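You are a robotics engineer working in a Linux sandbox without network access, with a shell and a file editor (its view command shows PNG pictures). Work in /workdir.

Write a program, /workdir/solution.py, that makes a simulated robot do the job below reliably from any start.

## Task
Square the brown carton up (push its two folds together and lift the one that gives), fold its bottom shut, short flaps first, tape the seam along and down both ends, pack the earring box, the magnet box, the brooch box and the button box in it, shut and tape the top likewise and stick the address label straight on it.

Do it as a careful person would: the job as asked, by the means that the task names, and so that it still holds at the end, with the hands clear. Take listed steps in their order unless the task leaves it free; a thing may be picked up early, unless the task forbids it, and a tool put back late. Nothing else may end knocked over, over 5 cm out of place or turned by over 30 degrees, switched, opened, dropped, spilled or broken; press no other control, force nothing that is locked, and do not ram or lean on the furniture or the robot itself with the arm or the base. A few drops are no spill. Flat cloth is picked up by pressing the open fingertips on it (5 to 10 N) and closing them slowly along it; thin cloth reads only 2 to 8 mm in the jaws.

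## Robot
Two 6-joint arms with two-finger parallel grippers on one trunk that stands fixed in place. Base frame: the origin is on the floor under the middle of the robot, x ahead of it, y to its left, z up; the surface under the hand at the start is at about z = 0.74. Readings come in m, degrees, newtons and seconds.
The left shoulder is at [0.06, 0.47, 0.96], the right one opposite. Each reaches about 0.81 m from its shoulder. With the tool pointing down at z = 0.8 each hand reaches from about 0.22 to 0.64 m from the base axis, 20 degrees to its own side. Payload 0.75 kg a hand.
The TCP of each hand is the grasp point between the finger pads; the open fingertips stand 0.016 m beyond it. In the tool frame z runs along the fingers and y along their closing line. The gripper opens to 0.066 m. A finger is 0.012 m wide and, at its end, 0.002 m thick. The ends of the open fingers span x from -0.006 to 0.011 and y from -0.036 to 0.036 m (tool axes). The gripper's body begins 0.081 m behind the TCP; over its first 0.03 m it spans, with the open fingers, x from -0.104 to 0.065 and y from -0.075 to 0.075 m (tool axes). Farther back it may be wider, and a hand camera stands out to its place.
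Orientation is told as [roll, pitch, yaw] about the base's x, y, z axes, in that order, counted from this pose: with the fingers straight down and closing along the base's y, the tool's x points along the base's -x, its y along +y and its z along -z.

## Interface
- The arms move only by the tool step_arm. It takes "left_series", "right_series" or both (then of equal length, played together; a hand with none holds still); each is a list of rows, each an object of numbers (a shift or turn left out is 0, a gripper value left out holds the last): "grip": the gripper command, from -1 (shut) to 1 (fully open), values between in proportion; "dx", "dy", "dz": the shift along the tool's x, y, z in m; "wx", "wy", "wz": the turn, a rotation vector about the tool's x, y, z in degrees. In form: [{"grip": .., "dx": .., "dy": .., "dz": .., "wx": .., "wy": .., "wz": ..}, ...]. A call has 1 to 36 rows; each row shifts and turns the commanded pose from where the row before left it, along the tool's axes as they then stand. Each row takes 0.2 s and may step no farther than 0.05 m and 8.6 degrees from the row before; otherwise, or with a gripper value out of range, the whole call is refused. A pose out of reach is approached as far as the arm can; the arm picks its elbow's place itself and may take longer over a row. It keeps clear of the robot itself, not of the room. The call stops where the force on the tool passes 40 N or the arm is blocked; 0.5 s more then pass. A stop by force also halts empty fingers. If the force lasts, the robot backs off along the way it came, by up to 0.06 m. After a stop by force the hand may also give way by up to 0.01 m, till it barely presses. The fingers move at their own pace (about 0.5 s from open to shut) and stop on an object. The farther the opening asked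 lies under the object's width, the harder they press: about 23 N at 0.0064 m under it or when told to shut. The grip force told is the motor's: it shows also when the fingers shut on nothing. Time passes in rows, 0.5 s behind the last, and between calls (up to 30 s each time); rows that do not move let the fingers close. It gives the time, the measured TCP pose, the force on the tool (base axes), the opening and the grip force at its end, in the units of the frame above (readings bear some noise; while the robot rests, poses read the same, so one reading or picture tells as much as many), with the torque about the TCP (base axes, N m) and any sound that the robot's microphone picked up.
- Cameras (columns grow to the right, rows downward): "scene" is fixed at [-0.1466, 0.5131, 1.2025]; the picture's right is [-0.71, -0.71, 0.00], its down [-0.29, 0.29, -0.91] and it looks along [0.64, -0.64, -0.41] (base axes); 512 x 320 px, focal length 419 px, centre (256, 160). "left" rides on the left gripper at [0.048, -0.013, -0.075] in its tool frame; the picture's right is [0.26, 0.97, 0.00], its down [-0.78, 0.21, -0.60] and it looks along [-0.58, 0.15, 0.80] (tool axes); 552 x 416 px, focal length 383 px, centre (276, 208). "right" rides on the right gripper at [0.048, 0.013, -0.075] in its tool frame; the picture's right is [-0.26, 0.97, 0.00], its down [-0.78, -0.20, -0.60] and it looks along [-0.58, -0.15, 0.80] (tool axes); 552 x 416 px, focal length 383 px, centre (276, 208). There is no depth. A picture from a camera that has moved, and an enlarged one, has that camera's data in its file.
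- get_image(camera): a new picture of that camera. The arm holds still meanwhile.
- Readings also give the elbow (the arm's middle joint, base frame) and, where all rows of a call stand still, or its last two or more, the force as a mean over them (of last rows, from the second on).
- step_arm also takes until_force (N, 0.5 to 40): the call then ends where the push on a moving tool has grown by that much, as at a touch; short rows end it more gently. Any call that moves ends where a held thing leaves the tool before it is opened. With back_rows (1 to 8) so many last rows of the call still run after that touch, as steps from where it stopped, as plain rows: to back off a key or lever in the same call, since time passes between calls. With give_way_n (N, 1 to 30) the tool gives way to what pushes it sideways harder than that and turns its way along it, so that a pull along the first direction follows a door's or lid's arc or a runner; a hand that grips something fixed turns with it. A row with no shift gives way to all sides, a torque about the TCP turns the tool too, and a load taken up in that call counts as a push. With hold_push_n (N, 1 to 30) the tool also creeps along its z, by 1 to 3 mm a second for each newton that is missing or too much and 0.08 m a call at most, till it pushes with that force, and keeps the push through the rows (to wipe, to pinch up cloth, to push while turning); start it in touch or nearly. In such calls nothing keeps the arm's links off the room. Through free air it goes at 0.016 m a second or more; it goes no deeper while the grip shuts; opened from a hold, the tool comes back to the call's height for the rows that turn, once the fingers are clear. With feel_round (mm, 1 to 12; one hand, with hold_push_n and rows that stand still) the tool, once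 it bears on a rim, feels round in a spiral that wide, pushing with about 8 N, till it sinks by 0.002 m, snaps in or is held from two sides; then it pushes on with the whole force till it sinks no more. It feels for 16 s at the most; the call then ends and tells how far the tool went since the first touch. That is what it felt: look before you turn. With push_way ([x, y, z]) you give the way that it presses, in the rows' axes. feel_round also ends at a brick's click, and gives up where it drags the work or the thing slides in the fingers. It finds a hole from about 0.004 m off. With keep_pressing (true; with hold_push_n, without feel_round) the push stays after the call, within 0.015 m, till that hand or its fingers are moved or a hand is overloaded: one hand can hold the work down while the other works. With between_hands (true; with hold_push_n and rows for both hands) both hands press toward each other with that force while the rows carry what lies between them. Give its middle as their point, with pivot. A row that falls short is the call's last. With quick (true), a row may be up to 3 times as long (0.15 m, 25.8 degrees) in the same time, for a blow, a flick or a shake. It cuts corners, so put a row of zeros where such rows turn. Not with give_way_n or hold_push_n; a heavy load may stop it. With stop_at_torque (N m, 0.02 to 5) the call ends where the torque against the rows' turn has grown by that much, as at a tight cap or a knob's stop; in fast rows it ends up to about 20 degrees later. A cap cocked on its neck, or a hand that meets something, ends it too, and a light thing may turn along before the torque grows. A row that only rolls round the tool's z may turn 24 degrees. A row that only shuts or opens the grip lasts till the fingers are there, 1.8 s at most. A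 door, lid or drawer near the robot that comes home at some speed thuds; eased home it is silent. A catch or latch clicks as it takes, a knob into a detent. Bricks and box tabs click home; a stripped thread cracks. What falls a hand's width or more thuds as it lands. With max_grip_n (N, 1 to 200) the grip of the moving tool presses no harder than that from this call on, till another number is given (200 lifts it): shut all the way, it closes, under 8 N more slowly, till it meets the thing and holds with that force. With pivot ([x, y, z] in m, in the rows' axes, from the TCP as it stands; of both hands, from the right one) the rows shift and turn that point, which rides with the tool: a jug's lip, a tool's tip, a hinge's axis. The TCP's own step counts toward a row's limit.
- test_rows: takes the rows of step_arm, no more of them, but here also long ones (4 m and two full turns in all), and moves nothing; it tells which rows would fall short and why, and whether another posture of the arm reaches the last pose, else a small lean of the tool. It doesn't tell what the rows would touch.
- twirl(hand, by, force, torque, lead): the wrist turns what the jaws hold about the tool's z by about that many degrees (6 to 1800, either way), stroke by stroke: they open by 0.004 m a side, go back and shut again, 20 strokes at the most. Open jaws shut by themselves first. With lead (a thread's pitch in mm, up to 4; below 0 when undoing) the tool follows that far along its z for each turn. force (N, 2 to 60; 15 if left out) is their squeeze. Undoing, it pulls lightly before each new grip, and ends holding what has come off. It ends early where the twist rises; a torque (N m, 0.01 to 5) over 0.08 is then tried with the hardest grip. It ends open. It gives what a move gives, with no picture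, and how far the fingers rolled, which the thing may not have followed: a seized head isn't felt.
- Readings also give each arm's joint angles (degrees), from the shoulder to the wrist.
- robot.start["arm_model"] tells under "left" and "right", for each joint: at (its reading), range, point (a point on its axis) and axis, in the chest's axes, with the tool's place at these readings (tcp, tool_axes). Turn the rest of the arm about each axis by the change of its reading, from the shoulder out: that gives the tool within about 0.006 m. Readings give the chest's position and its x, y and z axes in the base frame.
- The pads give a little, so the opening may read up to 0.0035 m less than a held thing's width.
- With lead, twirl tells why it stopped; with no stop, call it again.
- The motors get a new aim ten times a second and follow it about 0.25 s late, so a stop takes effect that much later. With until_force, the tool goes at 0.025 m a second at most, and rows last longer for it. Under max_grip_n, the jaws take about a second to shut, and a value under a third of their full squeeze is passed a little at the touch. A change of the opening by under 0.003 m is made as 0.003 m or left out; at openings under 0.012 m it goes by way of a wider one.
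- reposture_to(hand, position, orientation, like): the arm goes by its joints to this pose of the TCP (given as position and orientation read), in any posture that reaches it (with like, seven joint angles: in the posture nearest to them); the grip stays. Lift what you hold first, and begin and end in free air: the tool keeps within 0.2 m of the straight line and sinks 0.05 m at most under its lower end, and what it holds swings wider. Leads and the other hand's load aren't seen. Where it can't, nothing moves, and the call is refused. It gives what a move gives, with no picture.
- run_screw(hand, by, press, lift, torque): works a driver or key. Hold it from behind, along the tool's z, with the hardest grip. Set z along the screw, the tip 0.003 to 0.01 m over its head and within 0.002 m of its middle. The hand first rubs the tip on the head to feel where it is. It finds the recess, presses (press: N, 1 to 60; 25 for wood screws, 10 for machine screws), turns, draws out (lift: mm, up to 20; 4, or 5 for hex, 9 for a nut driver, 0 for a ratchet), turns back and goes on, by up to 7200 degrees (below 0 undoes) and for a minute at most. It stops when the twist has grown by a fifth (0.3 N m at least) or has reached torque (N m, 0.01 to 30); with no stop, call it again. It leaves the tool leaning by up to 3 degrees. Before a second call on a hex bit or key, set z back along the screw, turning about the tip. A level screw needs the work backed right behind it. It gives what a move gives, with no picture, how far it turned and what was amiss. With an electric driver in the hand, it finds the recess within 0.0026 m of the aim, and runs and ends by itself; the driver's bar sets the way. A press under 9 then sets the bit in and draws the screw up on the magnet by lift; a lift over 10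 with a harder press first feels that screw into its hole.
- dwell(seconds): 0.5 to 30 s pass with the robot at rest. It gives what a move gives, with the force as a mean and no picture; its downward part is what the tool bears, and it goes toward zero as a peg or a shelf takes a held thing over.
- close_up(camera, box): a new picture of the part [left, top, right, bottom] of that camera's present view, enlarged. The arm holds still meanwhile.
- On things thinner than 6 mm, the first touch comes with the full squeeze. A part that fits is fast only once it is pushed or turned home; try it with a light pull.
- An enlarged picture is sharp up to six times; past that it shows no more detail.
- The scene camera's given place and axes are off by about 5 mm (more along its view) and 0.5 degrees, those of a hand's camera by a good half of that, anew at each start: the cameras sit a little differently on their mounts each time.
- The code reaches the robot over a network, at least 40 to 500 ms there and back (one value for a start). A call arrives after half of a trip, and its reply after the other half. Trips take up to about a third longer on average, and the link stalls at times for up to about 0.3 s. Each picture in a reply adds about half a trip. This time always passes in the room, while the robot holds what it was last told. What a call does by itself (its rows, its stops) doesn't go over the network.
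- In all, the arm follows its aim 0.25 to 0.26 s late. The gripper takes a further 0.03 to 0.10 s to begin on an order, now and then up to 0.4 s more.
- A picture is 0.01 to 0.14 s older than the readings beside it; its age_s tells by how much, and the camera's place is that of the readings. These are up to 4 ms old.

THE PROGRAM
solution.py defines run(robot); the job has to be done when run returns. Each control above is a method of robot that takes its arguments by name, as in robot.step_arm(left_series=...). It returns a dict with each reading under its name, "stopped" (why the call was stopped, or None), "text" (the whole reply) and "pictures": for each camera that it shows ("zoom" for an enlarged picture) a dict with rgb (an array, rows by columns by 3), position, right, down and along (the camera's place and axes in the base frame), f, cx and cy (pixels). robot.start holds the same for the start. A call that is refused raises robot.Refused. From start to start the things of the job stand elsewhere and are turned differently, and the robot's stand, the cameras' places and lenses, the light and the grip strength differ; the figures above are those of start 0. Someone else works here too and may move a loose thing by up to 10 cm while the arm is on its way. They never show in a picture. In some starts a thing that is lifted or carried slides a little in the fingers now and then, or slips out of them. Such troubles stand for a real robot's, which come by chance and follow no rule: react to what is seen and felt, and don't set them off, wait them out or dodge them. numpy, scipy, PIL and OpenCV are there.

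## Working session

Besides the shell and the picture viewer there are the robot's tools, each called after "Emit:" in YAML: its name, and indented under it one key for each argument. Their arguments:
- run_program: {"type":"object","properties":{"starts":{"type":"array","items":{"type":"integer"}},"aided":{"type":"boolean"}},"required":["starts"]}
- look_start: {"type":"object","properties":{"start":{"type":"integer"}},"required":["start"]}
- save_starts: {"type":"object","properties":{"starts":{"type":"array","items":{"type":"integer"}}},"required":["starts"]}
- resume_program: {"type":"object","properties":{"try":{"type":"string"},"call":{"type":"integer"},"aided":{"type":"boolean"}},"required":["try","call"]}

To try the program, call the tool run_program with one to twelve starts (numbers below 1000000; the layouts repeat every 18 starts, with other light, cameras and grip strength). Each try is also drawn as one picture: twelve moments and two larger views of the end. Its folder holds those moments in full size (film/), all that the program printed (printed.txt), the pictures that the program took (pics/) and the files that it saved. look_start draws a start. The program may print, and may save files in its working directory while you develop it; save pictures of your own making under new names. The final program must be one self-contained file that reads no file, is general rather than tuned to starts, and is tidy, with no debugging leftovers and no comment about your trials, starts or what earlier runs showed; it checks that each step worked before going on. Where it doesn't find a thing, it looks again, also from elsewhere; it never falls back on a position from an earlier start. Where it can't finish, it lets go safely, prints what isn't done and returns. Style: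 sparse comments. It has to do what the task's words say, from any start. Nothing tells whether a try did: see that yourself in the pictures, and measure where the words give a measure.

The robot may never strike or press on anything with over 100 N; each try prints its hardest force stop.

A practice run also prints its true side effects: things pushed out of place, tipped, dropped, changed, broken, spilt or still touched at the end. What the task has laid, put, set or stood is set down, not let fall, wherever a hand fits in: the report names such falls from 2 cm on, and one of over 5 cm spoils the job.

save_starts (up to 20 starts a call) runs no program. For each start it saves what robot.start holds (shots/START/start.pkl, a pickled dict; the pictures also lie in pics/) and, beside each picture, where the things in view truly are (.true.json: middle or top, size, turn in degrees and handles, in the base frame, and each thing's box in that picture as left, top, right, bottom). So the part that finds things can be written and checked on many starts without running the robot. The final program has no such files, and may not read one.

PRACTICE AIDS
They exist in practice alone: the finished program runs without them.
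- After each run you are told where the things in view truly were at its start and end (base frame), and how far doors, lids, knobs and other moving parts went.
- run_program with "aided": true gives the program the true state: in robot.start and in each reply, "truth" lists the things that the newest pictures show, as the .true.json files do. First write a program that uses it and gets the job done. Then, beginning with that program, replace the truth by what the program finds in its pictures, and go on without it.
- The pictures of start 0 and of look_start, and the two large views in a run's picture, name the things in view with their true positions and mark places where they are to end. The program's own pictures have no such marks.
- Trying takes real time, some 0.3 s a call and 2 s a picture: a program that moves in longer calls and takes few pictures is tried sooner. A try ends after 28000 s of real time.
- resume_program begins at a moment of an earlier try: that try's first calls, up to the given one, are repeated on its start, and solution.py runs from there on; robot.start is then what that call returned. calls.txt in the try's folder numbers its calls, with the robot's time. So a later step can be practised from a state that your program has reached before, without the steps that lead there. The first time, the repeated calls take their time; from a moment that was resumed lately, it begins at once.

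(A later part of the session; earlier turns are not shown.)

```bash
cd /workdir; cat src/13_things.py src/14_plan.py
```

```text
# ---------------------------------------------------------------- the things

def flat(x, y, yaw, z=TABLE):
    return Pose((x, y, z), spin(2, yaw))


class Thing:
    """A rigid thing made of cuboids, each given as the arguments of a Block; one with a face is to be seen from that side only."""
    face = None

    def __init__(self, pose, parts):
        self.pose, self.parts, self.angles, self.outlines = pose, parts, np.zeros(0), {}

    def blocks(self):
        return [Block(self.pose, *part) for part in self.parts]

    def corner_points(self):
        return np.vstack([b.pose @ (CUBE * b.half) for b in self.blocks()])

    def outline(self):
        """Points all over the thing; twins of the same shape share them."""
        shape = self.angles.round().tobytes()
        if shape not in self.outlines:
            self.outlines[shape] = self.pose.inv @ np.vstack([b.points(0.035) for b in self.blocks()])
        return self.pose @ self.outlines[shape]

    def at(self, pose):
        twin = copy.copy(self)
        twin.pose, twin.angles = pose, self.angles.copy()
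        return twin

    def changed(self, step, frame=None):
        """The twin that is shifted, turned and bent by the step, about its middle or in the given frame."""
        frame = frame or Pose(self.middle.p)
        twin = self.at(self.pose.about(frame.p, frame.R @ step[3:6]) + frame.R @ step[:3])
        twin.angles += step[6:]
        return twin

    def faces(self, eye):
        return self.face is None or unit(eye - self.middle.p) @ self.face > 0.3

    def tumbles(self):
        """The thing tipped over onto its other sides."""
        twins = [self.at(self.pose.about(self.middle.p, self.pose.R @ rv)) for rv in (90 * X, 90 * Y, -90 * X, 180 * X)]
        return [twin.at(twin.pose + Z * (TABLE - twin.corner_points()[:, 2].min())) for twin in twins]

    @property
    def play(self):
        """How far each angle may be from what is expected."""
        return self.angles

    @property
    def middle(self):
        return self.pose

    @property
    def yaw(self):
        return heading(self.pose.R[:, 0])


class Carton(Thing):
    """The frame has x along the long walls and z toward the bottom; flap angles count inward from straight on."""
    LONG, WIDE, BOARD, FLAP = 0.21, 0.15, 0.0035, 0.076
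    HINGE = 0.048, 0.044
    END, SIDE, LID = LONG / 2 + BOARD, WIDE / 2 + BOARD, HINGE[0] + BOARD

    def __init__(self, pose, shear=2.0):
        super().__init__(pose, None)
        self.angles, self.taped = np.r_[shear, np.zeros(8)], frozenset()

    @property
    def play(self):
        ends = [0.1 if roll in self.taped or self.shear < 8 else 25 if roll == self.roll else 2.5 for roll in (0, -180)]
        return np.r_[12 if self.roll == 90 else 2.5, np.repeat(ends, 4)]

    @staticmethod
    def bent_by(angle):
        """Which blocks move with the angle of that index."""
        return [3 * ((angle - 1) % 4) + 1 + (angle > 4)] if angle else list(range(3, 12))

    @property
    def shear(self):
        return self.angles[0]

    @property
    def roll(self):
        return int(wrap(90 * round(heading(self.pose.R[2, [2, 1]]) / 90)))

    @property
    def upper_index(self):
        """Where the angles of the upper flaps are kept, long and short by turns."""
        return np.arange(4) + (1 if self.pose.R[2, 2] > 0 else 5)

    @property
    def upper(self):
        return self.angles[self.upper_index]

    def long_flap(self, side):
        """The angle of the upper long flap on that side of the lid's frame."""
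        return self.upper[1 + side * int(np.sign(self.pose.R[2, 2]))]

    @property
    def middle(self):
        return Pose(self.pose @ self.corners().mean(0), self.pose.R)

    @property
    def lid(self):
        """Frame on the upper face as it is when shut, x along the seam."""
        return Pose(self.middle.p + self.LID * Z, spin(2, self.yaw))

    def folded(self, first, angle):
        twin = self.at(self.pose)
        twin.angles[self.upper_index[first::2]] = angle
        return twin

    @property
    def ground(self):
        """Frame on the table under the wall that the carton lies on at first."""
        return flat(*self.pose.p[:2], self.yaw)

    def laid(self, ground):
        return self.at(ground @ self.ground.inv @ self.pose)

    def sheared(self, angle):
        twin = self.at(self.pose)
        twin.angles[0] = angle
        return twin

    def resting(self, x, y, yaw, roll):
        twin = self.at(Pose(0 * Z, spin(2, yaw) @ spin(0, roll)))
        low = twin.corner_points()[:, 2].min()
        return twin.at(twin.pose + np.r_[vec(x, y) - twin.middle.p[:2], TABLE - low])

    def corners(self):
        """Hinge lines counter-clockwise; the first wall is the one that lay on the table."""
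        a, b = vec(-self.LONG, -self.WIDE, 0) / 2, vec(self.LONG, -self.WIDE, 0) / 2
        rise = self.WIDE * spin(2, self.shear)[:, 0]
        return np.array([a, b, b + rise, a + rise])

    def blocks(self):
        blocks, corners = [], self.corners()
        for k in range(4):
            a, b = corners[[k, (k + 1) % 4]]
            wall = self.pose @ Pose((a + b) / 2, spin(2, heading(b - a)))
            half, high = norm(b - a) / 2, self.HINGE[k % 2]
            blocks.append(Block(wall, (-half, -self.BOARD, -high), (half, 0, high), 'brown'))
            for end, angle in zip((1, -1), self.angles[1 + k::4]):
                blocks.append(Block(wall @ Pose(end * high * Z, spin(0, -end * angle)),
                                    (self.BOARD - half, -self.BOARD, 0), (half - self.BOARD, 0, end * self.FLAP), 'brown'))
        return blocks


BOXES = {'earring box': (0.052, 0.052, 0.026), 'magnet box': (0.075, 0.05, 0.03),
         'brooch box': (0.062, 0.05, 0.024), 'button box': (0.08, 0.045, 0.028)}
GUN = [((-0.153, -0.028, -0.015), (-0.023, -0.0085, 0.015), 'red'), ((0.085, -0.062, -0.029), (0.153, -0.015, 0.029)),
       ((-0.037, -0.037, -0.029), (0.08, 0.022, -0.026))
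       ] + [((-0.0164, -0.0015, -0.025), (0.0896, 0.0195, 0.025), 'orange', yaw) for yaw in np.arange(0, 180, 22.5)]
ROLLER, ROLLER_RADIUS = vec(0.14, -0.049, 0), 0.0125
GUN_GRIP = Pose((-0.0525, -0.019, -0.0065), spin(1, -53) @ spin(2, 180) @ DOWN)
FEEDER = [((-0.059, -0.05, 0), (0.059, 0.058, 0.074), 'slate'), ((-0.038, -0.0835, 0.075), (0.038, 0.0315, 0.076), 'paper')]


class Box(Thing):
    """The frame lies in the face it stands on, x along that face's longer side."""

    def __init__(self, name, pose, size=None):
        self.name, self.size = name, vec(*size or BOXES[name])
        super().__init__(pose, [(self.size * (-0.5, -0.5, 0), self.size * (0.5, 0.5, 1), name)])

    def tumbles(self):
        a, b, c = BOXES[self.name]
        return [Box(self.name, self.pose, size) for size in ((a, b, c), (a, c, b), (b, c, a))]


class Label(Thing):
    """The frame lies in the middle of the edge that is pinched, x along the label, which droops by its one angle."""
    LONG, WIDE = 0.114, 0.076

    def __init__(self, pose, droop=0.0):
        super().__init__(pose, None)
        self.angles = vec(droop)

    def joints(self):
        frames = [self.pose]
        for share in (0.68, 0.26, 0.06, 0):
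            frames.append(frames[-1] @ Pose(X * self.LONG / 4, spin(1, share * self.angles[0])))
        return frames

    def blocks(self):
        return [Block(frame, (0, -self.WIDE / 2, 0), (self.LONG / 4, self.WIDE / 2, 0.0003), 'white') for frame in self.joints()[:4]]

    def tumbles(self):
        return []

    @property
    def play(self):
        return vec(7 if self.angles[0] > 3 else 0.1)

    @property
    def middle(self):
        return self.joints()[2]

    @property
    def face(self):
        return self.middle.R[:, 2]


def leaflet(foot):
    return Thing(foot @ Pose(0 * Z, spin(1, 30)), [((0, -0.21, 0), (0.004, 0.21, 0.308))])


def fixtures(rig):
    origin = Pose(0 * Z)
    robot = [((-0.4, -0.7, 0), (0.186, 0.7, 0.84)), ((-0.6, -0.3, 0), (-0.05, 0.3, 1.8))]
    robot += [(arm.shoulder - (0.2, half, 0.2), arm.shoulder + (ahead, half, top))
              for arm in rig.arms.values() for ahead, half, top in ((0.06, 0.07, 0.04), (0.115, 0.115, -0.045))]
    beyond = [((0.8, -1, 0), (1.0, 1, 1.6)), ((0.24, 0.38, 0), (1.0, 1, 0.815)), ((0.58, 0.48, 0), (1.0, 1, 1.05))]
    return {'table': Thing(origin, [((0.19, -1, 0), (1.0, 1, TABLE))]), 'robot': Thing(origin, robot),
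            'beyond': Thing(origin, beyond)}


# ---------------------------------------------------------------- planning

class Room:
    """What one arm has to keep clear of; only its fingers and their load may meet what it is to touch."""

    def __init__(self, rig, hand, touch=(), instead=None, beside=None):
        self.arm = rig.arms[hand]
        blocks = {name: thing.blocks() for name, thing in {**rig.things, **(instead or {})}.items() if thing}
        self.everything = Solid([b for group in blocks.values() for b in group])
        self.untouchable = Solid([b for name, group in blocks.items() if name not in touch for b in group])
        other = rig.arms[HANDS[1 - HANDS.index(hand)]]
        beside = [other.q] if beside is None else beside
        self.others = [[np.concatenate(part) for part in zip(*(other.body(q - offset) for q in beside))] for offset in (0, other.offset)]
        self.trunk = Solid(blocks['robot'])

    def clearance(self, qs, gap=None):
        centres, radii = self.arm.body(np.atleast_2d(qs), gap)
        gaps = [solid.distance(centres[:, part].reshape(-1, 3)).reshape(len(centres), -1) - radii[part]
                for solid, part in ((self.everything, np.s_[:27]), (self.untouchable, np.s_[27:]))]
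        gaps.append(between((centres[:, :7], radii[:7]), (centres[:, 12:], radii[12:])))
        # The robot guards itself by its readings, so those need room as well.
        read = self.arm.body(np.atleast_2d(qs) - self.arm.offset, gap)[0]
        gaps.append(self.trunk.distance(read[:, 7:27].reshape(-1, 3)).reshape(len(read), -1) - radii[7:27] + 0.004)
        gaps += [between((mine, radii), other) - 0.008 for mine, other in zip((centres, read), self.others) if other]
        return np.hstack(gaps).min(1)

    def rate(self, poses, gap=None):
        """The better wrist posture for a way through the poses, as (score, joint angles); below 0 it can't be done."""
        best = -9.0, None
        for q in self.arm.postures(poses[0]):
            if self.arm.margin(q) < 0:
                continue
            qs = self.arm.track(poses, q)
            slack = min(self.arm.margin(qs) / 12, (self.arm.bend(qs).min() - 10) / 15, 1)
            if slack > max(best[0], 0) - 0.3:
                slack = min(slack, self.clearance(qs, gap).min() / 0.02)
                if slack > 0:
                    slack *= 1 - np.abs(q - self.arm.q).sum() / 4000
            if slack > best[0]:
                best = slack, qs
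        return best

    def path(self, start, goal, margin, run_up, attempts):
        """Corners of a joint space path that keeps the margin, but near its ends only what these have."""
        arm, rng = self.arm, np.random.default_rng(0)
        ends = np.array([start, goal])
        given = self.clearance(ends) - 0.002
        least = arm.uprightness(ends).min() - 0.2

        def free(a, b):
            qs = np.linspace(a, b, int(np.abs(b - a) @ arm.SWEEP / 0.015) + 2)
            way = np.abs(qs[:, None] - ends) @ arm.SWEEP
            need = np.minimum(given + 0.08 * way, np.maximum(given, 0.006) + 0.08 * np.maximum(way - run_up, 0)).min(1, initial=margin)
            return (all((self.clearance(qs[k::4]) >= need[k::4]).all() for k in range(min(4, len(qs))))
                    and arm.uprightness(qs).min() > least)

        def trace(tree, k):
            return [] if k is None else trace(tree, tree[k][1]) + [tree[k][0]]

        def grow(tree, to, reach):
            k = int((np.abs(np.array([node[0] for node in tree]) - to) @ arm.SWEEP).argmin())
            share = min(1.0, reach / (np.abs(to - tree[k][0]) @ arm.SWEEP + 1e-9))
            q = tree[k][0] + (to - tree[k][0]) * share
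            if free(tree[k][0], q):
                tree.append((q, k))
                return q

        if free(start, goal):
            return [start, goal]
        trees = [(start, None)], [(goal, None)]
        for attempt in range(attempts):
            mine, theirs = trees[attempt % 2], trees[1 - attempt % 2]
            if attempt < 16 or attempt % 6 < 2:
                near = mine[rng.integers(len(mine))][0]
                pose = arm.forward(near)
                to = arm.inverse(pose + rng.uniform(0.03, 0.1) * unit(Z - rng.random() * pose.R[:, 2] + rng.normal(size=3) * min(attempt / 60, 0.6)), near)
            else:
                spread = vec(15, 20, 20, 20, 20, 20) * rng.uniform(0.2, 1.5 + attempt / 300)
                to = start + (goal - start) * rng.integers(3) / 2 + rng.normal(size=6) * spread - vec(0, 10, 0, 0, 0, 0)
            q = grow(mine, np.clip(to, arm.LOW + vec(8, 60, 30, 8, 8, 8), arm.HIGH - 8), rng.choice([0.08, 0.25, 1.0]))
            if q is not None and grow(theirs, q, 9.0) is not None:
                corners = trace(trees[0], len(trees[0]) - 1) + trace(trees[1], len(trees[1]) - 1)[-2::-1]
                for _ in range(40):
                    i, j = sorted(rng.integers(len(corners) - 1, size=2))
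                    a, b = (corners[k] + (corners[k + 1] - corners[k]) * rng.random() for k in (i, j))
                    if i < j and len(corners) - (j - i) < 6 and free(a, b):
                        corners[i + 1:j + 1] = a, b
                    k = rng.integers(len(corners))
                    if 0 < k < len(corners) - 1 and free(corners[k - 1], corners[k + 1]):
                        del corners[k]
                return corners


def between(a, b):
    """For each sphere of a, the gap to the nearest sphere of b."""
    squares = (b[0] ** 2).sum(-1)[..., None] + (a[0] ** 2).sum(-1)[..., None, :] - 2 * b[0] @ np.swapaxes(a[0], -1, -2)
    return (np.sqrt(np.abs(squares)) - b[1][:, None]).min(-2) - a[1]


def each(value, hand):
    return value.get(hand) if isinstance(value, dict) else value


class Mover(Rig):
    """Adds moves that keep clear of the known things."""

    def __init__(self, robot):
        super().__init__(robot)
        self.things = fixtures(self)

    def travel(self, hand, q, gap=None):
        arm, room = self.arms[hand], Room(self, hand)
        pace = 0.024 if arm.load else 0.035
        if gap is not None and abs(gap - arm.gap) > 0.003:
            for where in (arm.q, q, self.home(hand)):
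                spare = [room.clearance(where, g)[0] for g in np.linspace(arm.gap, gap, 4)]
                if min(spare) > min(0.012, max(spare)) - 0.002:
                    break
            self.travel(hand, where)
            self.grip(hand, gap)
        if np.array_equal(q, arm.q):
            return
        corners = room.path(arm.q, q, 0.025, 0, 200) or room.path(arm.q, q, 0.023, 0.2, 1000) or room.path(arm.q, q, 0.01, 0.2, 3000)
        if corners is None:
            raise Trouble(f'no free way for the {hand} arm')
        arm.bias = np.zeros(6)
        track = []
        for a, b in zip(corners, corners[1:]):
            tips = arm.body(np.linspace(a, b, 9))[0][:, 10:]
            length = np.linalg.norm(np.diff(tips, axis=0), axis=2).max(1).sum()
            track += list(np.linspace(a, b, int(max(length / pace, np.abs(b - a).max() / (200 * pace))) + 2)[1:]) + [b]
        self.play({hand: track}, rest=1)

    def choose(self, way, options, gap=None, touch=(), instead=None, beside=(), enough=0.85, least=0.0):
        """The best of the options (cost, *choices), for which way gives each hand's poses; as (choices, joint tracks)."""
        rooms, best = {}, (least, None)
        for cost, *choices in sorted(options, key=lambda option: option[0]):
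            if best[1] and best[0] > enough * (1 - cost):
                break
            score, tracks, ways = 1 - cost, {}, way(*choices)
            for hand, poses in (ways or {}).items():
                if hand not in rooms:
                    rooms[hand] = Room(self, hand, touch, instead, beside)
                slack, tracks[hand] = rooms[hand].rate(poses, each(gap, hand))
                score = min(score, slack * (1 - cost))
                if score <= best[0]:
                    break
            if ways and score > best[0]:
                best = score, (choices, tracks)
        return best[1]

    def enter(self, way, options, what, gap=None, touch=(), instead=None, beside=(), enough=0.85):
        """Goes to the first poses of the best option and gives its choices; the other arm makes room unless it works beside."""
        chosen = self.choose(way, options, gap, touch, instead, beside, enough)
        if chosen is None:
            raise Trouble(f'no way to {what}')
        choices, tracks = chosen
        for hand, other in (HANDS, HANDS[::-1]):
            if other in tracks and not len(beside):
                needed = tracks[other][:1] if hand in tracks else tracks[other]
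                centres, radii = self.arms[other].body(needed)
                if between((centres, radii), self.arms[hand].body(self.arms[hand].q)).min() < 0.04:
                    self.withdraw(hand)
        for hand, qs in tracks.items():
            self.travel(hand, qs[0], each(gap, hand))
        return choices

    def home(self, hand):
        arm = self.arms[hand]
        return min(arm.postures(Pose((0.3, 0.36 * arm.side, 1.02), rpy(0, -25, 0))), key=lambda q: norm(q - arm.q))

    def withdraw(self, hand):
        self.travel(hand, self.home(hand))
```

```bash
cd /workdir; cat src/25_fit.py src/30_see.py
```

```text
# ---------------------------------------------------------------- fitting models to pictures

# Logarithms of red and blue over green, and the range of brightness, all against the table's.
TINTS = [('table', 0, 0, -1.3, 0.7), ('grey', -0.02, 0.1, -0.7, 9), ('black', -0.02, 0.06, -9, -1.0),
         ('slate', -0.11, 0.17, -9, -0.5), ('paper', 0.03, 0.17, 0.1, 9), ('brown', 0.13, -0.16, -9, 9),
         ('brown', 0.2, -0.27, -9, 9), ('orange', 0.33, -0.55, -9, 9), ('red', 0.9, 0.03, -9, 9),
         ('earring box', 0.28, 0.22, -9, 9), ('earring box', 0.38, 0.13, -9, 9), ('magnet box', -0.7, 0.1, -9, 9),
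         ('magnet box', -1.1, 0.14, -9, 9), ('brooch box', 0.11, -0.75, -9, 9), ('brooch box', 0.14, -1.05, -9, 9),
         ('button box', 0.23, 0.63, -9, 9)]


def chroma(view):
    r, g, b = np.moveaxis(np.log(cv2.GaussianBlur(view.rgb.astype(np.float32), (0, 0), 0.8) + 4), 2, 0)
    return np.dstack([r - g, b - g, g])


def table_colour(views):
    """The commonest colour on the table, unless that is the carton's."""
    spots = np.array(list(product(np.arange(0.31, 0.57, 0.008), np.arange(-0.6, 0.35, 0.008), [TABLE])))
    seen = np.vstack([v.sample(chroma(v), v.project(spots[v.shows(spots)])) for v in views if v.shows(spots).any()])
    seen = seen[seen[:, 2] > np.percentile(seen[:, 2], 90) - 0.8]
    counts = np.sqrt(ndimage.gaussian_filter(np.histogram2d(seen[:, 0], seen[:, 1], 120, [(-0.6, 0.6)] * 2)[0], 1.5))
    peak = np.unravel_index((counts + 0.7 * np.roll(counts, (-13, 16), (0, 1))).argmax(), counts.shape)
    return np.median(seen[np.linalg.norm(seen[:, :2] - (vec(*peak) * 0.01 - 0.595), axis=1) < 0.05], 0)


def classify(view, table):
    """Gives the view a map for each tint, of how surely each pixel has it."""
    a, b, light = np.moveaxis(chroma(view) - table.astype(np.float32), 2, 0)
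    plain = light[(np.hypot(a, b) < 0.035) & (light > -0.8)]
    blur = 0.04 + 2 * np.exp(-light - np.float32(table[2]))
    light = light - (np.median(plain) if len(plain) > 2000 else 0)
    likely = [np.exp(-(np.hypot(a - ta, b - tb) + 0.25 * np.abs(light - np.clip(light, low, high))) / blur * 3)
              for _, ta, tb, low, high in TINTS]
    total, view.tints = sum(likely) + np.exp(-0.9 / blur), {}
    for (name, *_), share in zip(TINTS, likely):
        view.tints[name] = view.tints.get(name, 0) + (share / total).astype(np.float32)
    brown, orange = view.tints['brown'], view.tints['orange']
    view.tints.update(brown=brown + orange, orange=0.6 * brown + orange + view.tints['red'],
                      white=view.tints['paper'] + view.tints['grey'])
    return view


def likely_places(thing, views, centre, radius, yaws, count):
    """Twins of the thing, shifted and turned on the level, that lie best within its colours in all views."""
    blocks, cell = [b for b in thing.blocks() if b.tint], 0.008
    spacing = max(0.015, np.ptp(thing.corner_points(), axis=0).max() / 8)
    reach = np.linalg.norm(thing.corner_points() - thing.middle.p, axis=1).max() + cell
    ticks = [np.arange(c - r - reach, c + r + reach, cell) for c, r in zip(centre, np.broadcast_to(radius, 2))]
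    first = int(reach / cell)
    score = np.zeros((len(yaws), len(ticks[0]) - 2 * first, len(ticks[1]) - 2 * first))
    for tint in {b.tint for b in blocks}:
        points = np.vstack([b.pose.p + 0.8 * (b.points(spacing) - b.pose.p) for b in blocks if b.tint == tint])
        layers, layer = np.unique(np.round(points[:, 2] / 0.012), return_inverse=True)
        grid = np.stack(np.meshgrid(*ticks, layers * 0.012, indexing='ij'), -1)
        votes = sum(v.shows(grid) * v.sample(v.tints[tint] - v.tints['table'] - 0.5 * v.tints['grey'], v.project(grid)) for v in views)
        votes = np.tanh(votes / max(len(views) / 3, 1.5)) / len(points)
        for total, yaw in zip(score, yaws):
            offsets = np.round((points - thing.middle.p) @ spin(2, yaw).T / cell).astype(int) + first
            for (i, j, _), k in zip(offsets, layer):
                total += votes[i:i + total.shape[0], j:j + total.shape[1], k]
    peaks = np.argwhere(score == ndimage.maximum_filter(score, (3, 5, 5), mode='nearest'))
    return [thing.changed(np.r_[vec(ticks[0][i + first], ticks[1][j + first]) - thing.middle.p[:2], 0, 0, 0, yaws[k], 0 * thing.angles])
            for k, i, j in peaks[np.argsort(-score[tuple(peaks.T)])[:count]]]


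class Fit:
    """Draws the outline of a thing onto the edges in the views; spread is how far each freedom may be off."""
    LINE = np.arange(-18, 19)

    def __init__(self, thing, views, others, spread, frame=None, reach=0.024):
        self.thing, self.views, self.others, self.spread, self.frame = thing, views, others, np.asarray(spread, float), frame
        self.moved = np.zeros(len(self.spread))
        blocks, rim = thing.blocks(), []
        spacing = np.clip(np.ptp(thing.corner_points(), axis=0).max() / 22, 0.007, 0.013)
        for (k, block), a, s, t in product(enumerate(blocks), range(3), (-1, 1), (-1, 1)):
            along, u, v = np.roll(np.eye(3), -a, 0) * [[1], [s], [t]]
            n = round(2 * block.half[a] / spacing) * bool(block.tint)
            rim += [(k, (along * ((2 * i + 1) / n - 1) + u + v) * block.half, along, u, v) for i in range(n)]
        self.part, self.rim = np.array([r[0] for r in rim]), np.array([r[1:] for r in rim])
        self.tints = np.array([b.tint or '' for b in blocks])
        self.doubt, self.hits, self.seen_part = self.spread, np.zeros(0), np.zeros(0)
        for share in (1, 0.65, 0.4, 0.25, 0, 0) if views else ():
            self.improve(max(share * reach, 0.004))
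        self.agreement, self.score = self.hits.sum() / (len(self.hits) + 4), (self.hits - 0.4).sum()
        size = np.ptp(thing.corner_points(), axis=0).max()
        self.blur = max(*self.doubt[:3], *np.radians(self.doubt[3:6]) * size / 2) if self.agreement > 0.55 else np.inf
        self.sure = self.blur < 0.0026

    def missed(self, angle):
        """Whether the parts of a carton that this angle bends are in view but not where they should be."""
        hits = self.hits[np.isin(self.seen_part, Carton.bent_by(angle))]
        return len(hits) > 3 and hits.mean() < 0.55

    def evidence(self, angle):
        """Counts for these parts their edges, and their colour where they stand out from the rest."""
        own, blocks = Carton.bent_by(angle), self.thing.blocks()
        points = np.vstack([blocks[k].pose.p + 0.85 * (blocks[k].points(0.02) - blocks[k].pose.p) for k in own])
        rest, total = Solid([b for k, b in enumerate(blocks) if k not in own]), (self.hits[np.isin(self.seen_part, own)] - 0.4).sum()
        for view in self.views:
            eye = view.pose.p
            alone = points[view.shows(points) & np.isinf(rest.depth(eye, points - eye)) & (self.others.depth(eye, points - eye) > 1)]
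            total += 20 * (view.sample(view.tints['brown'], view.project(alone)) - 0.7).sum() / len(points)
        return total

    def placed(self, thing):
        solid = Solid(thing.blocks())
        rim = self.rim @ np.swapaxes(solid.R[self.part], 1, 2)
        rim[:, 0] += solid.p[self.part]
        return np.moveaxis(rim, 1, 0)

    def edges(self, view, reach, points, along, u, v):
        """For the outline's points in view: index, outward way, offset of the picture's edge, its strength and the pixel size."""
        rays, blocks, eye = points - view.pose.p, self.thing.blocks(), view.pose.p
        index = np.flatnonzero(((u * rays).sum(1) * (v * rays).sum(1) < 0) & view.shows(points))
        out = np.cross(rays[index], along[index])
        out *= np.sign((out * (u + v)[index]).sum(1, keepdims=True)) / np.linalg.norm(out, axis=1, keepdims=True)
        far, tints = np.linalg.norm(rays[index], axis=1), self.tints[self.part[index]]
        front = np.minimum(Solid(blocks).depth(eye, rays[index] + 0.0003 * out), self.others.depth(eye, rays[index] - 0.002 * out))
        behind = np.full(len(index), np.inf)
        for tint in set(tints):
            alike = Solid([b for b in blocks if b.tint == tint])
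            behind[tints == tint] = np.minimum(*(alike.depth(eye, (rays[index] + past * out)[tints == tint]) for past in (0.0006, 0.0045)))
        keep = ((front - 1) * far > -0.004) & ((behind - 1) * far > 0.02)
        index, out, tints, outer = index[keep], out[keep], tints[keep], np.isinf(behind[keep])
        pixel = view.depth(points[index]) / view.f
        step = np.maximum(reach / 14, 0.6 * pixel)
        line = points[index, None] + (step[:, None] * self.LINE)[..., None] * out[:, None]
        pixels = view.project(line)
        own = np.zeros(pixels.shape[:2])
        for tint in set(tints):
            own[tints == tint] = view.sample(view.tints[tint], pixels[tints == tint])
        inside, outside = (sum(own[:, 4 + k:own.shape[1] - 4 + k] for k in ks) / 3 for ks in ((-4, -3, -2), (2, 3, 4)))
        colour = view.sample(view.rgb, pixels).astype(float)
        slope = np.linalg.norm(colour[:, 5:-3] - colour[:, 3:-5], axis=2)
        contrast = slope / (slope + 0.3 * colour[:, 4:-4].mean(2) + 8)
        seen = ndimage.minimum_filter1d(view.shows(line), 9, axis=1)[:, 4:-4]
        strength = seen * np.where(outer[:, None], np.maximum(inside - outside, 0) * (0.5 + contrast), inside * contrast)
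        best = (strength * (1 - (self.LINE[4:-4] / 20) ** 2)).argmax(1)
        near = (np.abs(np.arange(slope.shape[1]) - best[:, None]) <= 2) * slope ** 4 + 1e-9
        offset = near @ self.LINE[4:-4] / near.sum(1) * step
        keep = seen[:, 14]
        return index[keep], out[keep], offset[keep], np.clip(strength.max(1) * 2.5 - 0.5, 0, 1)[keep], pixel[keep]

    def improve(self, reach):
        thing, free, frame = self.thing, len(self.spread), self.frame or Pose(self.thing.middle.p)
        rim = self.placed(thing)
        bends = [self.placed(thing.changed(row))[0] - rim[0] if spread > 0.5 else 0 * rim[0]
                 for row, spread in zip(np.eye(free)[6:], self.spread[6:])]
        rows, offsets, strengths, noises, parts = [], [], [], [], []
        for k, view in enumerate(self.views):
            index, out, offset, strength, pixel = self.edges(view, reach, *rim)
            shifts = np.zeros((len(index), len(self.views), 3))
            shifts[:, k] = out
            rows.append(np.column_stack([out @ frame.R, np.radians(np.cross(rim[0][index] - frame.p, out)) @ frame.R,
                                         *[(bend[index] * out).sum(1) for bend in bends], shifts.reshape(len(index), 3 * len(self.views))]))
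            offsets.append(offset), strengths.append(strength), noises.append(np.hypot(0.0008, 0.7 * pixel)), parts.append(self.part[index])
        J, offset, strength, noise, self.seen_part = map(np.concatenate, (rows, offsets, strengths, noises, parts))
        # Each view may be off as a whole, the more the farther away it is.
        spread = np.r_[self.spread, np.repeat([0.0006 + 0.002 * min(norm(v.pose.p - thing.middle.p), 0.5) for v in self.views], 3)]
        step, miss = 0, offset
        for scale in (0.6, 0.4, 0.25, 0.15, 0.15):
            weight = strength / (1 + (miss / np.maximum(scale * reach, noise)) ** 2) ** 2 / (2 * noise) ** 2
            covariance = np.linalg.inv(J.T * weight @ J + np.diag(spread ** -2))
            step = covariance @ (J.T @ (weight * offset) - np.pad(self.moved, (0, len(spread) - free)) / spread ** 2)
            miss = offset - J @ step
        self.thing, self.moved = thing.changed(step[:free], frame), self.moved + step[:free]
        self.doubt = np.sqrt(np.diag(covariance))[:free]
        self.hits = (np.abs(miss) < 2 * noise) * np.minimum(2 * strength, 1)


# ---------------------------------------------------------------- looking

class Seer(Mover):
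    """Keeps track of where the things are."""
    LYING, HELD, UNMOVED = (0.02, 0.02, 0.0025, 0.8, 0.8, 12), (0.008, 0.002, 0.008, 1.2, 8, 1.2), (0.002, 0.002, 0.0015, 0.5, 0.5, 1)

    def explore(self):
        views, landmarks = survey(self)
        self.things['leaflet'] = find_leaflet(landmarks)
        self.swing(**{hand: self.home(hand) for hand in HANDS}, rest=1)
        views.append(self.look('scene'))
        self.tables = {name: table_colour([v for v in views if v.name == name]) for name in (*HANDS, 'scene')}
        self.take_stock([classify(v, self.tables[v.name]) for v in views])

    def take_stock(self, views):
        foot = self.things['leaflet'].pose
        self.depth = float(np.clip((foot @ vec(0, -0.13 - foot.p[1], 0))[0] - 0.19, 0.385, 0.44))
        models = {'feeder': Thing(flat(0, 0, 0), FEEDER), 'gun': Thing(flat(0, 0, 0, TABLE + 0.029), GUN),
                  'carton': Carton(Pose(0 * Z)).resting(0, 0, -90, 90), **{name: Box(name, flat(0, 0, 0)) for name in BOXES}}
        for name, model in models.items():
            yaws = np.arange(-54, 55, 6) if name == 'carton' else np.arange(0, 360, 10)
            fit = self.best_fit(name, likely_places(model, views, (0.47, -0.12), (0.24, 0.55), yaws, 4), views, self.LYING)
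            self.things[name] = fit.thing
            if not fit.sure:
                self.observe(name)
        self.gun_home = self.things['gun'].pose
        self.edge = self.find_edge([v for v in views if v.pose.p[0] > 0.27 and v.name != 'scene'])

    def find_edge(self, views):
        """Where the table's colour begins, on the near side."""
        spots = np.stack(np.meshgrid(np.arange(0.185, 0.34, 0.002), np.arange(-0.4, 0.34, 0.01), TABLE, indexing='ij'), -1)[:, :, 0]
        rises, things = 0, self.around('robot')
        for view in views:
            seen = view.shows(spots) & (things.distance(spots.reshape(-1, 3)).reshape(spots.shape[:2]) > 0.012)
            bare = view.sample(view.tints['table'], view.project(spots))
            rises = rises + ((bare[6:] - bare[:-6]) * seen[6:] * seen[:-6]).sum(1)
        return spots[3 + np.argmax(ndimage.gaussian_filter1d(rises, 1.5)), 0, 0]

    def holder(self, name):
        return next((arm for arm in self.arms.values() if arm.load and arm.load[0] == name), None)

    def known(self, name):
        arm = self.holder(name)
        return arm.load[1].at(arm.now @ arm.load[1].pose) if arm else self.things[name]

    def around(self, name):
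        names = [*self.things, *(arm.load[0] for arm in self.arms.values() if arm.load)]
        return Solid([b for other in names if other not in (name, 'table', 'beyond') for b in self.known(other).blocks()])

    def best_fit(self, name, guesses, views, spread, angles=()):
        others, arm = self.around(name), self.holder(name)
        if arm:
            guesses = [guess.changed(np.r_[slid, 0, slid, 0, swing, 0, 0 * guess.angles], arm.now)
                       for guess, slid, swing in product(guesses, (0, -0.013, 0.013), (0, -9, 9))]
        fit = max((Fit(guess, views, others, np.r_[spread, guess.play], arm and arm.now) for guess in guesses), key=lambda fit: fit.score)
        for k in np.flatnonzero(fit.thing.play > 10):
            if fit.missed(k) or k in angles:
                trials = range(-45, 56, 25) if k % 2 else range(-5, 96, 25) if k else range(3, 104, 20)
                bent = [fit.thing.changed(np.eye(len(fit.spread))[6 + k] * (to - fit.thing.angles[k])) for to in trials]
                fits = [fit] + [Fit(guess, views, others, fit.spread) for guess in bent]
                fit = max(fits, key=lambda f: f.evidence(k) + 2 * (f is fits[0]) - 9 * (k % 2 and f.thing.angles[k] > 70))
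        return fit

    def glance(self, thing, margin, cameras=(*HANDS, 'scene')):
        """Pictures from those cameras that face the thing as they stand."""
        views = []
        for name in cameras:
            camera = self.scene if name == 'scene' else self.arms[name].camera
            if name != 'scene':
                camera.pose = self.arms[name].now @ self.arms[name].lens
            points = thing.outline()[camera.shows(thing.outline())]
            if len(points) > 1 and thing.faces(camera.pose.p):
                pixels, pad = camera.project(points), camera.f * margin / camera.depth(points).mean()
                half = ((np.ptp(pixels, axis=0) / 2 + pad) / camera.size).max() * camera.size
                half = np.clip(half, camera.size / 12, camera.size / 2)
                middle = np.clip((pixels.min(0) + pixels.max(0)) / 2, half, camera.size - half)
                view = self.look(name, np.r_[middle - half, middle + half] if half[0] < 0.4 * camera.size[0] else None)
                views.append(classify(view, self.tables[name]))
        return views

    def look_at(self, thing, seen, size=None):
        """Brings the camera of a free hand to see the thing from a new side; gives that hand."""
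        point, size = thing.middle.p, size or np.ptp(thing.outline(), axis=0).max()
        used = [unit(v.pose.p - point) for v in seen]
        screens = Solid([b for t in self.things.values() for b in t.blocks() if t.middle.apart(thing.middle)[0] > 0.02 or size < 0.1])

        def way(hand, azimuth, rise, far, roll):
            back, other = spin(2, azimuth) @ spin(1, -rise) @ X, self.arms[HANDS[1 - HANDS.index(hand)]]
            line = point + np.outer(np.linspace(0.05, far, 8), back)
            if thing.face is not None and back @ thing.face < 0.5:
                return None
            if between((line, 0), [part[:35] for part in other.body(other.q)]).min() > 0.02 and screens.depth(line[-1], (point + 0.02 * Z - line[-1])[None])[0] > 0.9:
                R = spin(2, azimuth) @ spin(1, -90 - rise) @ spin(2, roll) @ spin(0, -8)
                return {hand: [Pose(line[-1], R) @ self.arms[hand].lens.inv]}

        options = [(0.5 * max([0] + [u @ spin(2, azimuth) @ spin(1, -rise) @ X for u in used]) ** 4 + abs(rise - 55) / 250 + 0.1 * bool(more),
                    hand, azimuth, rise, 0.2 + 0.5 * size + more, roll)
                   for hand in HANDS if not self.arms[hand].load
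                   for azimuth, rise, more, roll in product(range(0, 360, 30), (-5, 15, 35) if point[2] > 1.02 else (35, 55, 75),
                                                             (0, -0.04, 0.06), range(0, 360, 60))]
        platform = Thing(Pose(0 * Z), [((-0.4, -0.7, 0), (0.2, 0.7, 0.92))])
        chosen = self.choose(way, options, 0.066, instead={'platform': platform}, beside=None, enough=0.7)
        if chosen:
            (hand, *_), tracks = chosen
            self.travel(hand, tracks[hand][0], 0.066)
            return [hand]
        return []

    def unmoved(self, name):
        """Looks without moving, and tells whether the thing is still where it is thought to be."""
        thing = self.things[name]
        fit = Fit(thing, self.glance(thing, 0.03), self.around(name), np.r_[self.UNMOVED, np.minimum(thing.play, 3)], reach=0.01)
        if fit.agreement > 0.5 and np.abs(fit.thing.corner_points() - thing.corner_points()).max() < 0.012:
            self.things[name] = fit.thing
            return True
        return False

    def review(self):
        """One look over the table; what someone has moved is found anew."""
        view = classify(self.look('scene'), self.tables['scene'])
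        for name in self.things.keys() & {'carton', 'gun', 'feeder', *BOXES}:
            thing = self.things[name]
            fit = Fit(thing, [view], self.around(name), np.r_[self.UNMOVED, np.minimum(thing.play, 3)], reach=0.01)
            if len(fit.hits) > 9 and fit.hits.mean() < 0.2:
                with suppress(Trouble):
                    self.follow(name)

    def follow(self, name):
        before = self.things[name].pose
        self.observe(name)
        if name == 'gun':
            self.gun_home = self.things[name].pose @ before.inv @ self.gun_home

    def contains(self, name):
        """Whether the colour of that box shows inside the open carton."""
        carton = self.things['carton']
        inside = Thing(carton.lid - 0.06 * Z, [((-0.1, -0.07, 0), (0.1, 0.07, 0))])
        inside.face, spots, walls = Z, inside.blocks()[0].points(0.005), Solid(carton.blocks())
        views, cameras = [], HANDS
        for attempt in range(3):
            for view in self.glance(inside, 0.02, cameras):
                shown = spots[view.shows(spots) & (walls.depth(view.pose.p, spots - view.pose.p) > 1)]
                if len(shown) and (view.sample(view.tints[name], view.project(shown)) > 0.6).sum() > 15:
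                    return True
                views.append(view)
            cameras = attempt < 2 and self.look_at(inside, views)
        return False

    def check_grip(self, name):
        """Notes how a held thing has slid in the fingers, if that shows without moving."""
        fit = self.best_fit(name, [self.known(name)], self.glance(self.known(name), 0.02, [self.holder(name).name, 'scene']), self.HELD)
        if fit.agreement > 0.6:
            self.hold(self.holder(name).name, name, fit.thing)

    def observe(self, name, others=(), angles=()):
        """Finds the thing anew, moving free hands to see it if need be; others are further guesses."""
        arm, thing = self.holder(name), self.known(name)
        spread, views = self.HELD if arm else self.LYING, self.glance(thing, 0.04)
        for attempt in range(7):
            fit = self.best_fit(name, [thing, *others], views, spread, angles)
            if views and not arm and (fit.agreement < 0.65 or not fit.sure):
                guesses = [place for shape in [thing, *others, *thing.tumbles() * (attempt > 1)] for place in
                           likely_places(shape, views, thing.middle.p, 0.12 + 0.05 * attempt, np.arange(-90, 90, 10) * (1 + (attempt > 2)), 2)]
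                fit = self.best_fit(name, [fit.thing, *guesses], views, spread, angles)
            if fit.blur < 0.0026 + 0.0004 * attempt and all(fit.doubt[6 + k] < 5 or attempt > 2 for k in angles):
                if arm:
                    self.hold(arm.name, name, fit.thing)
                else:
                    self.things[name] = fit.thing
                return
            aim = fit.thing if fit.agreement > 0.5 else thing
            views += self.glance(aim, 0.15, self.look_at(aim, views, size=0.3 if attempt > 2 else None) + ['scene'] * (not arm))
        raise Trouble(f'the {name} is not to be seen')

    def hold(self, hand, name, thing):
        arm = self.arms[hand]
        self.things.pop(name, None)
        arm.load = name, thing.at(arm.now.inv @ thing.pose)
        arm.held = np.vstack([b.spheres() for b in arm.load[1].blocks()])


def find_leaflet(landmarks):
    """The leaflet leans back at the table's far side, and its print yields many landmarks."""
    x, y, z = landmarks[(landmarks[:, 2] > TABLE + 0.085) & (landmarks[:, 0] > 0.55) & (landmarks[:, 1] < 0.2)].T
    feet = x - (z - TABLE) * np.tan(np.radians(30))
    foot, slope = max(product(np.arange(0.5, 0.75, 0.002), np.arange(-0.3, 0.3, 0.01)),
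                      key=lambda line: np.exp(-((feet - line[0] + line[1] * y) / 0.004) ** 2).sum())
    on = np.abs(feet - foot + slope * y) < 0.006
    if on.sum() < 12:
        raise Trouble('the leaflet is not to be seen')
    middle = np.percentile(y[on], 97) - 0.195
    return leaflet(flat(foot - slope * middle, middle, np.degrees(np.arctan(slope))))
```

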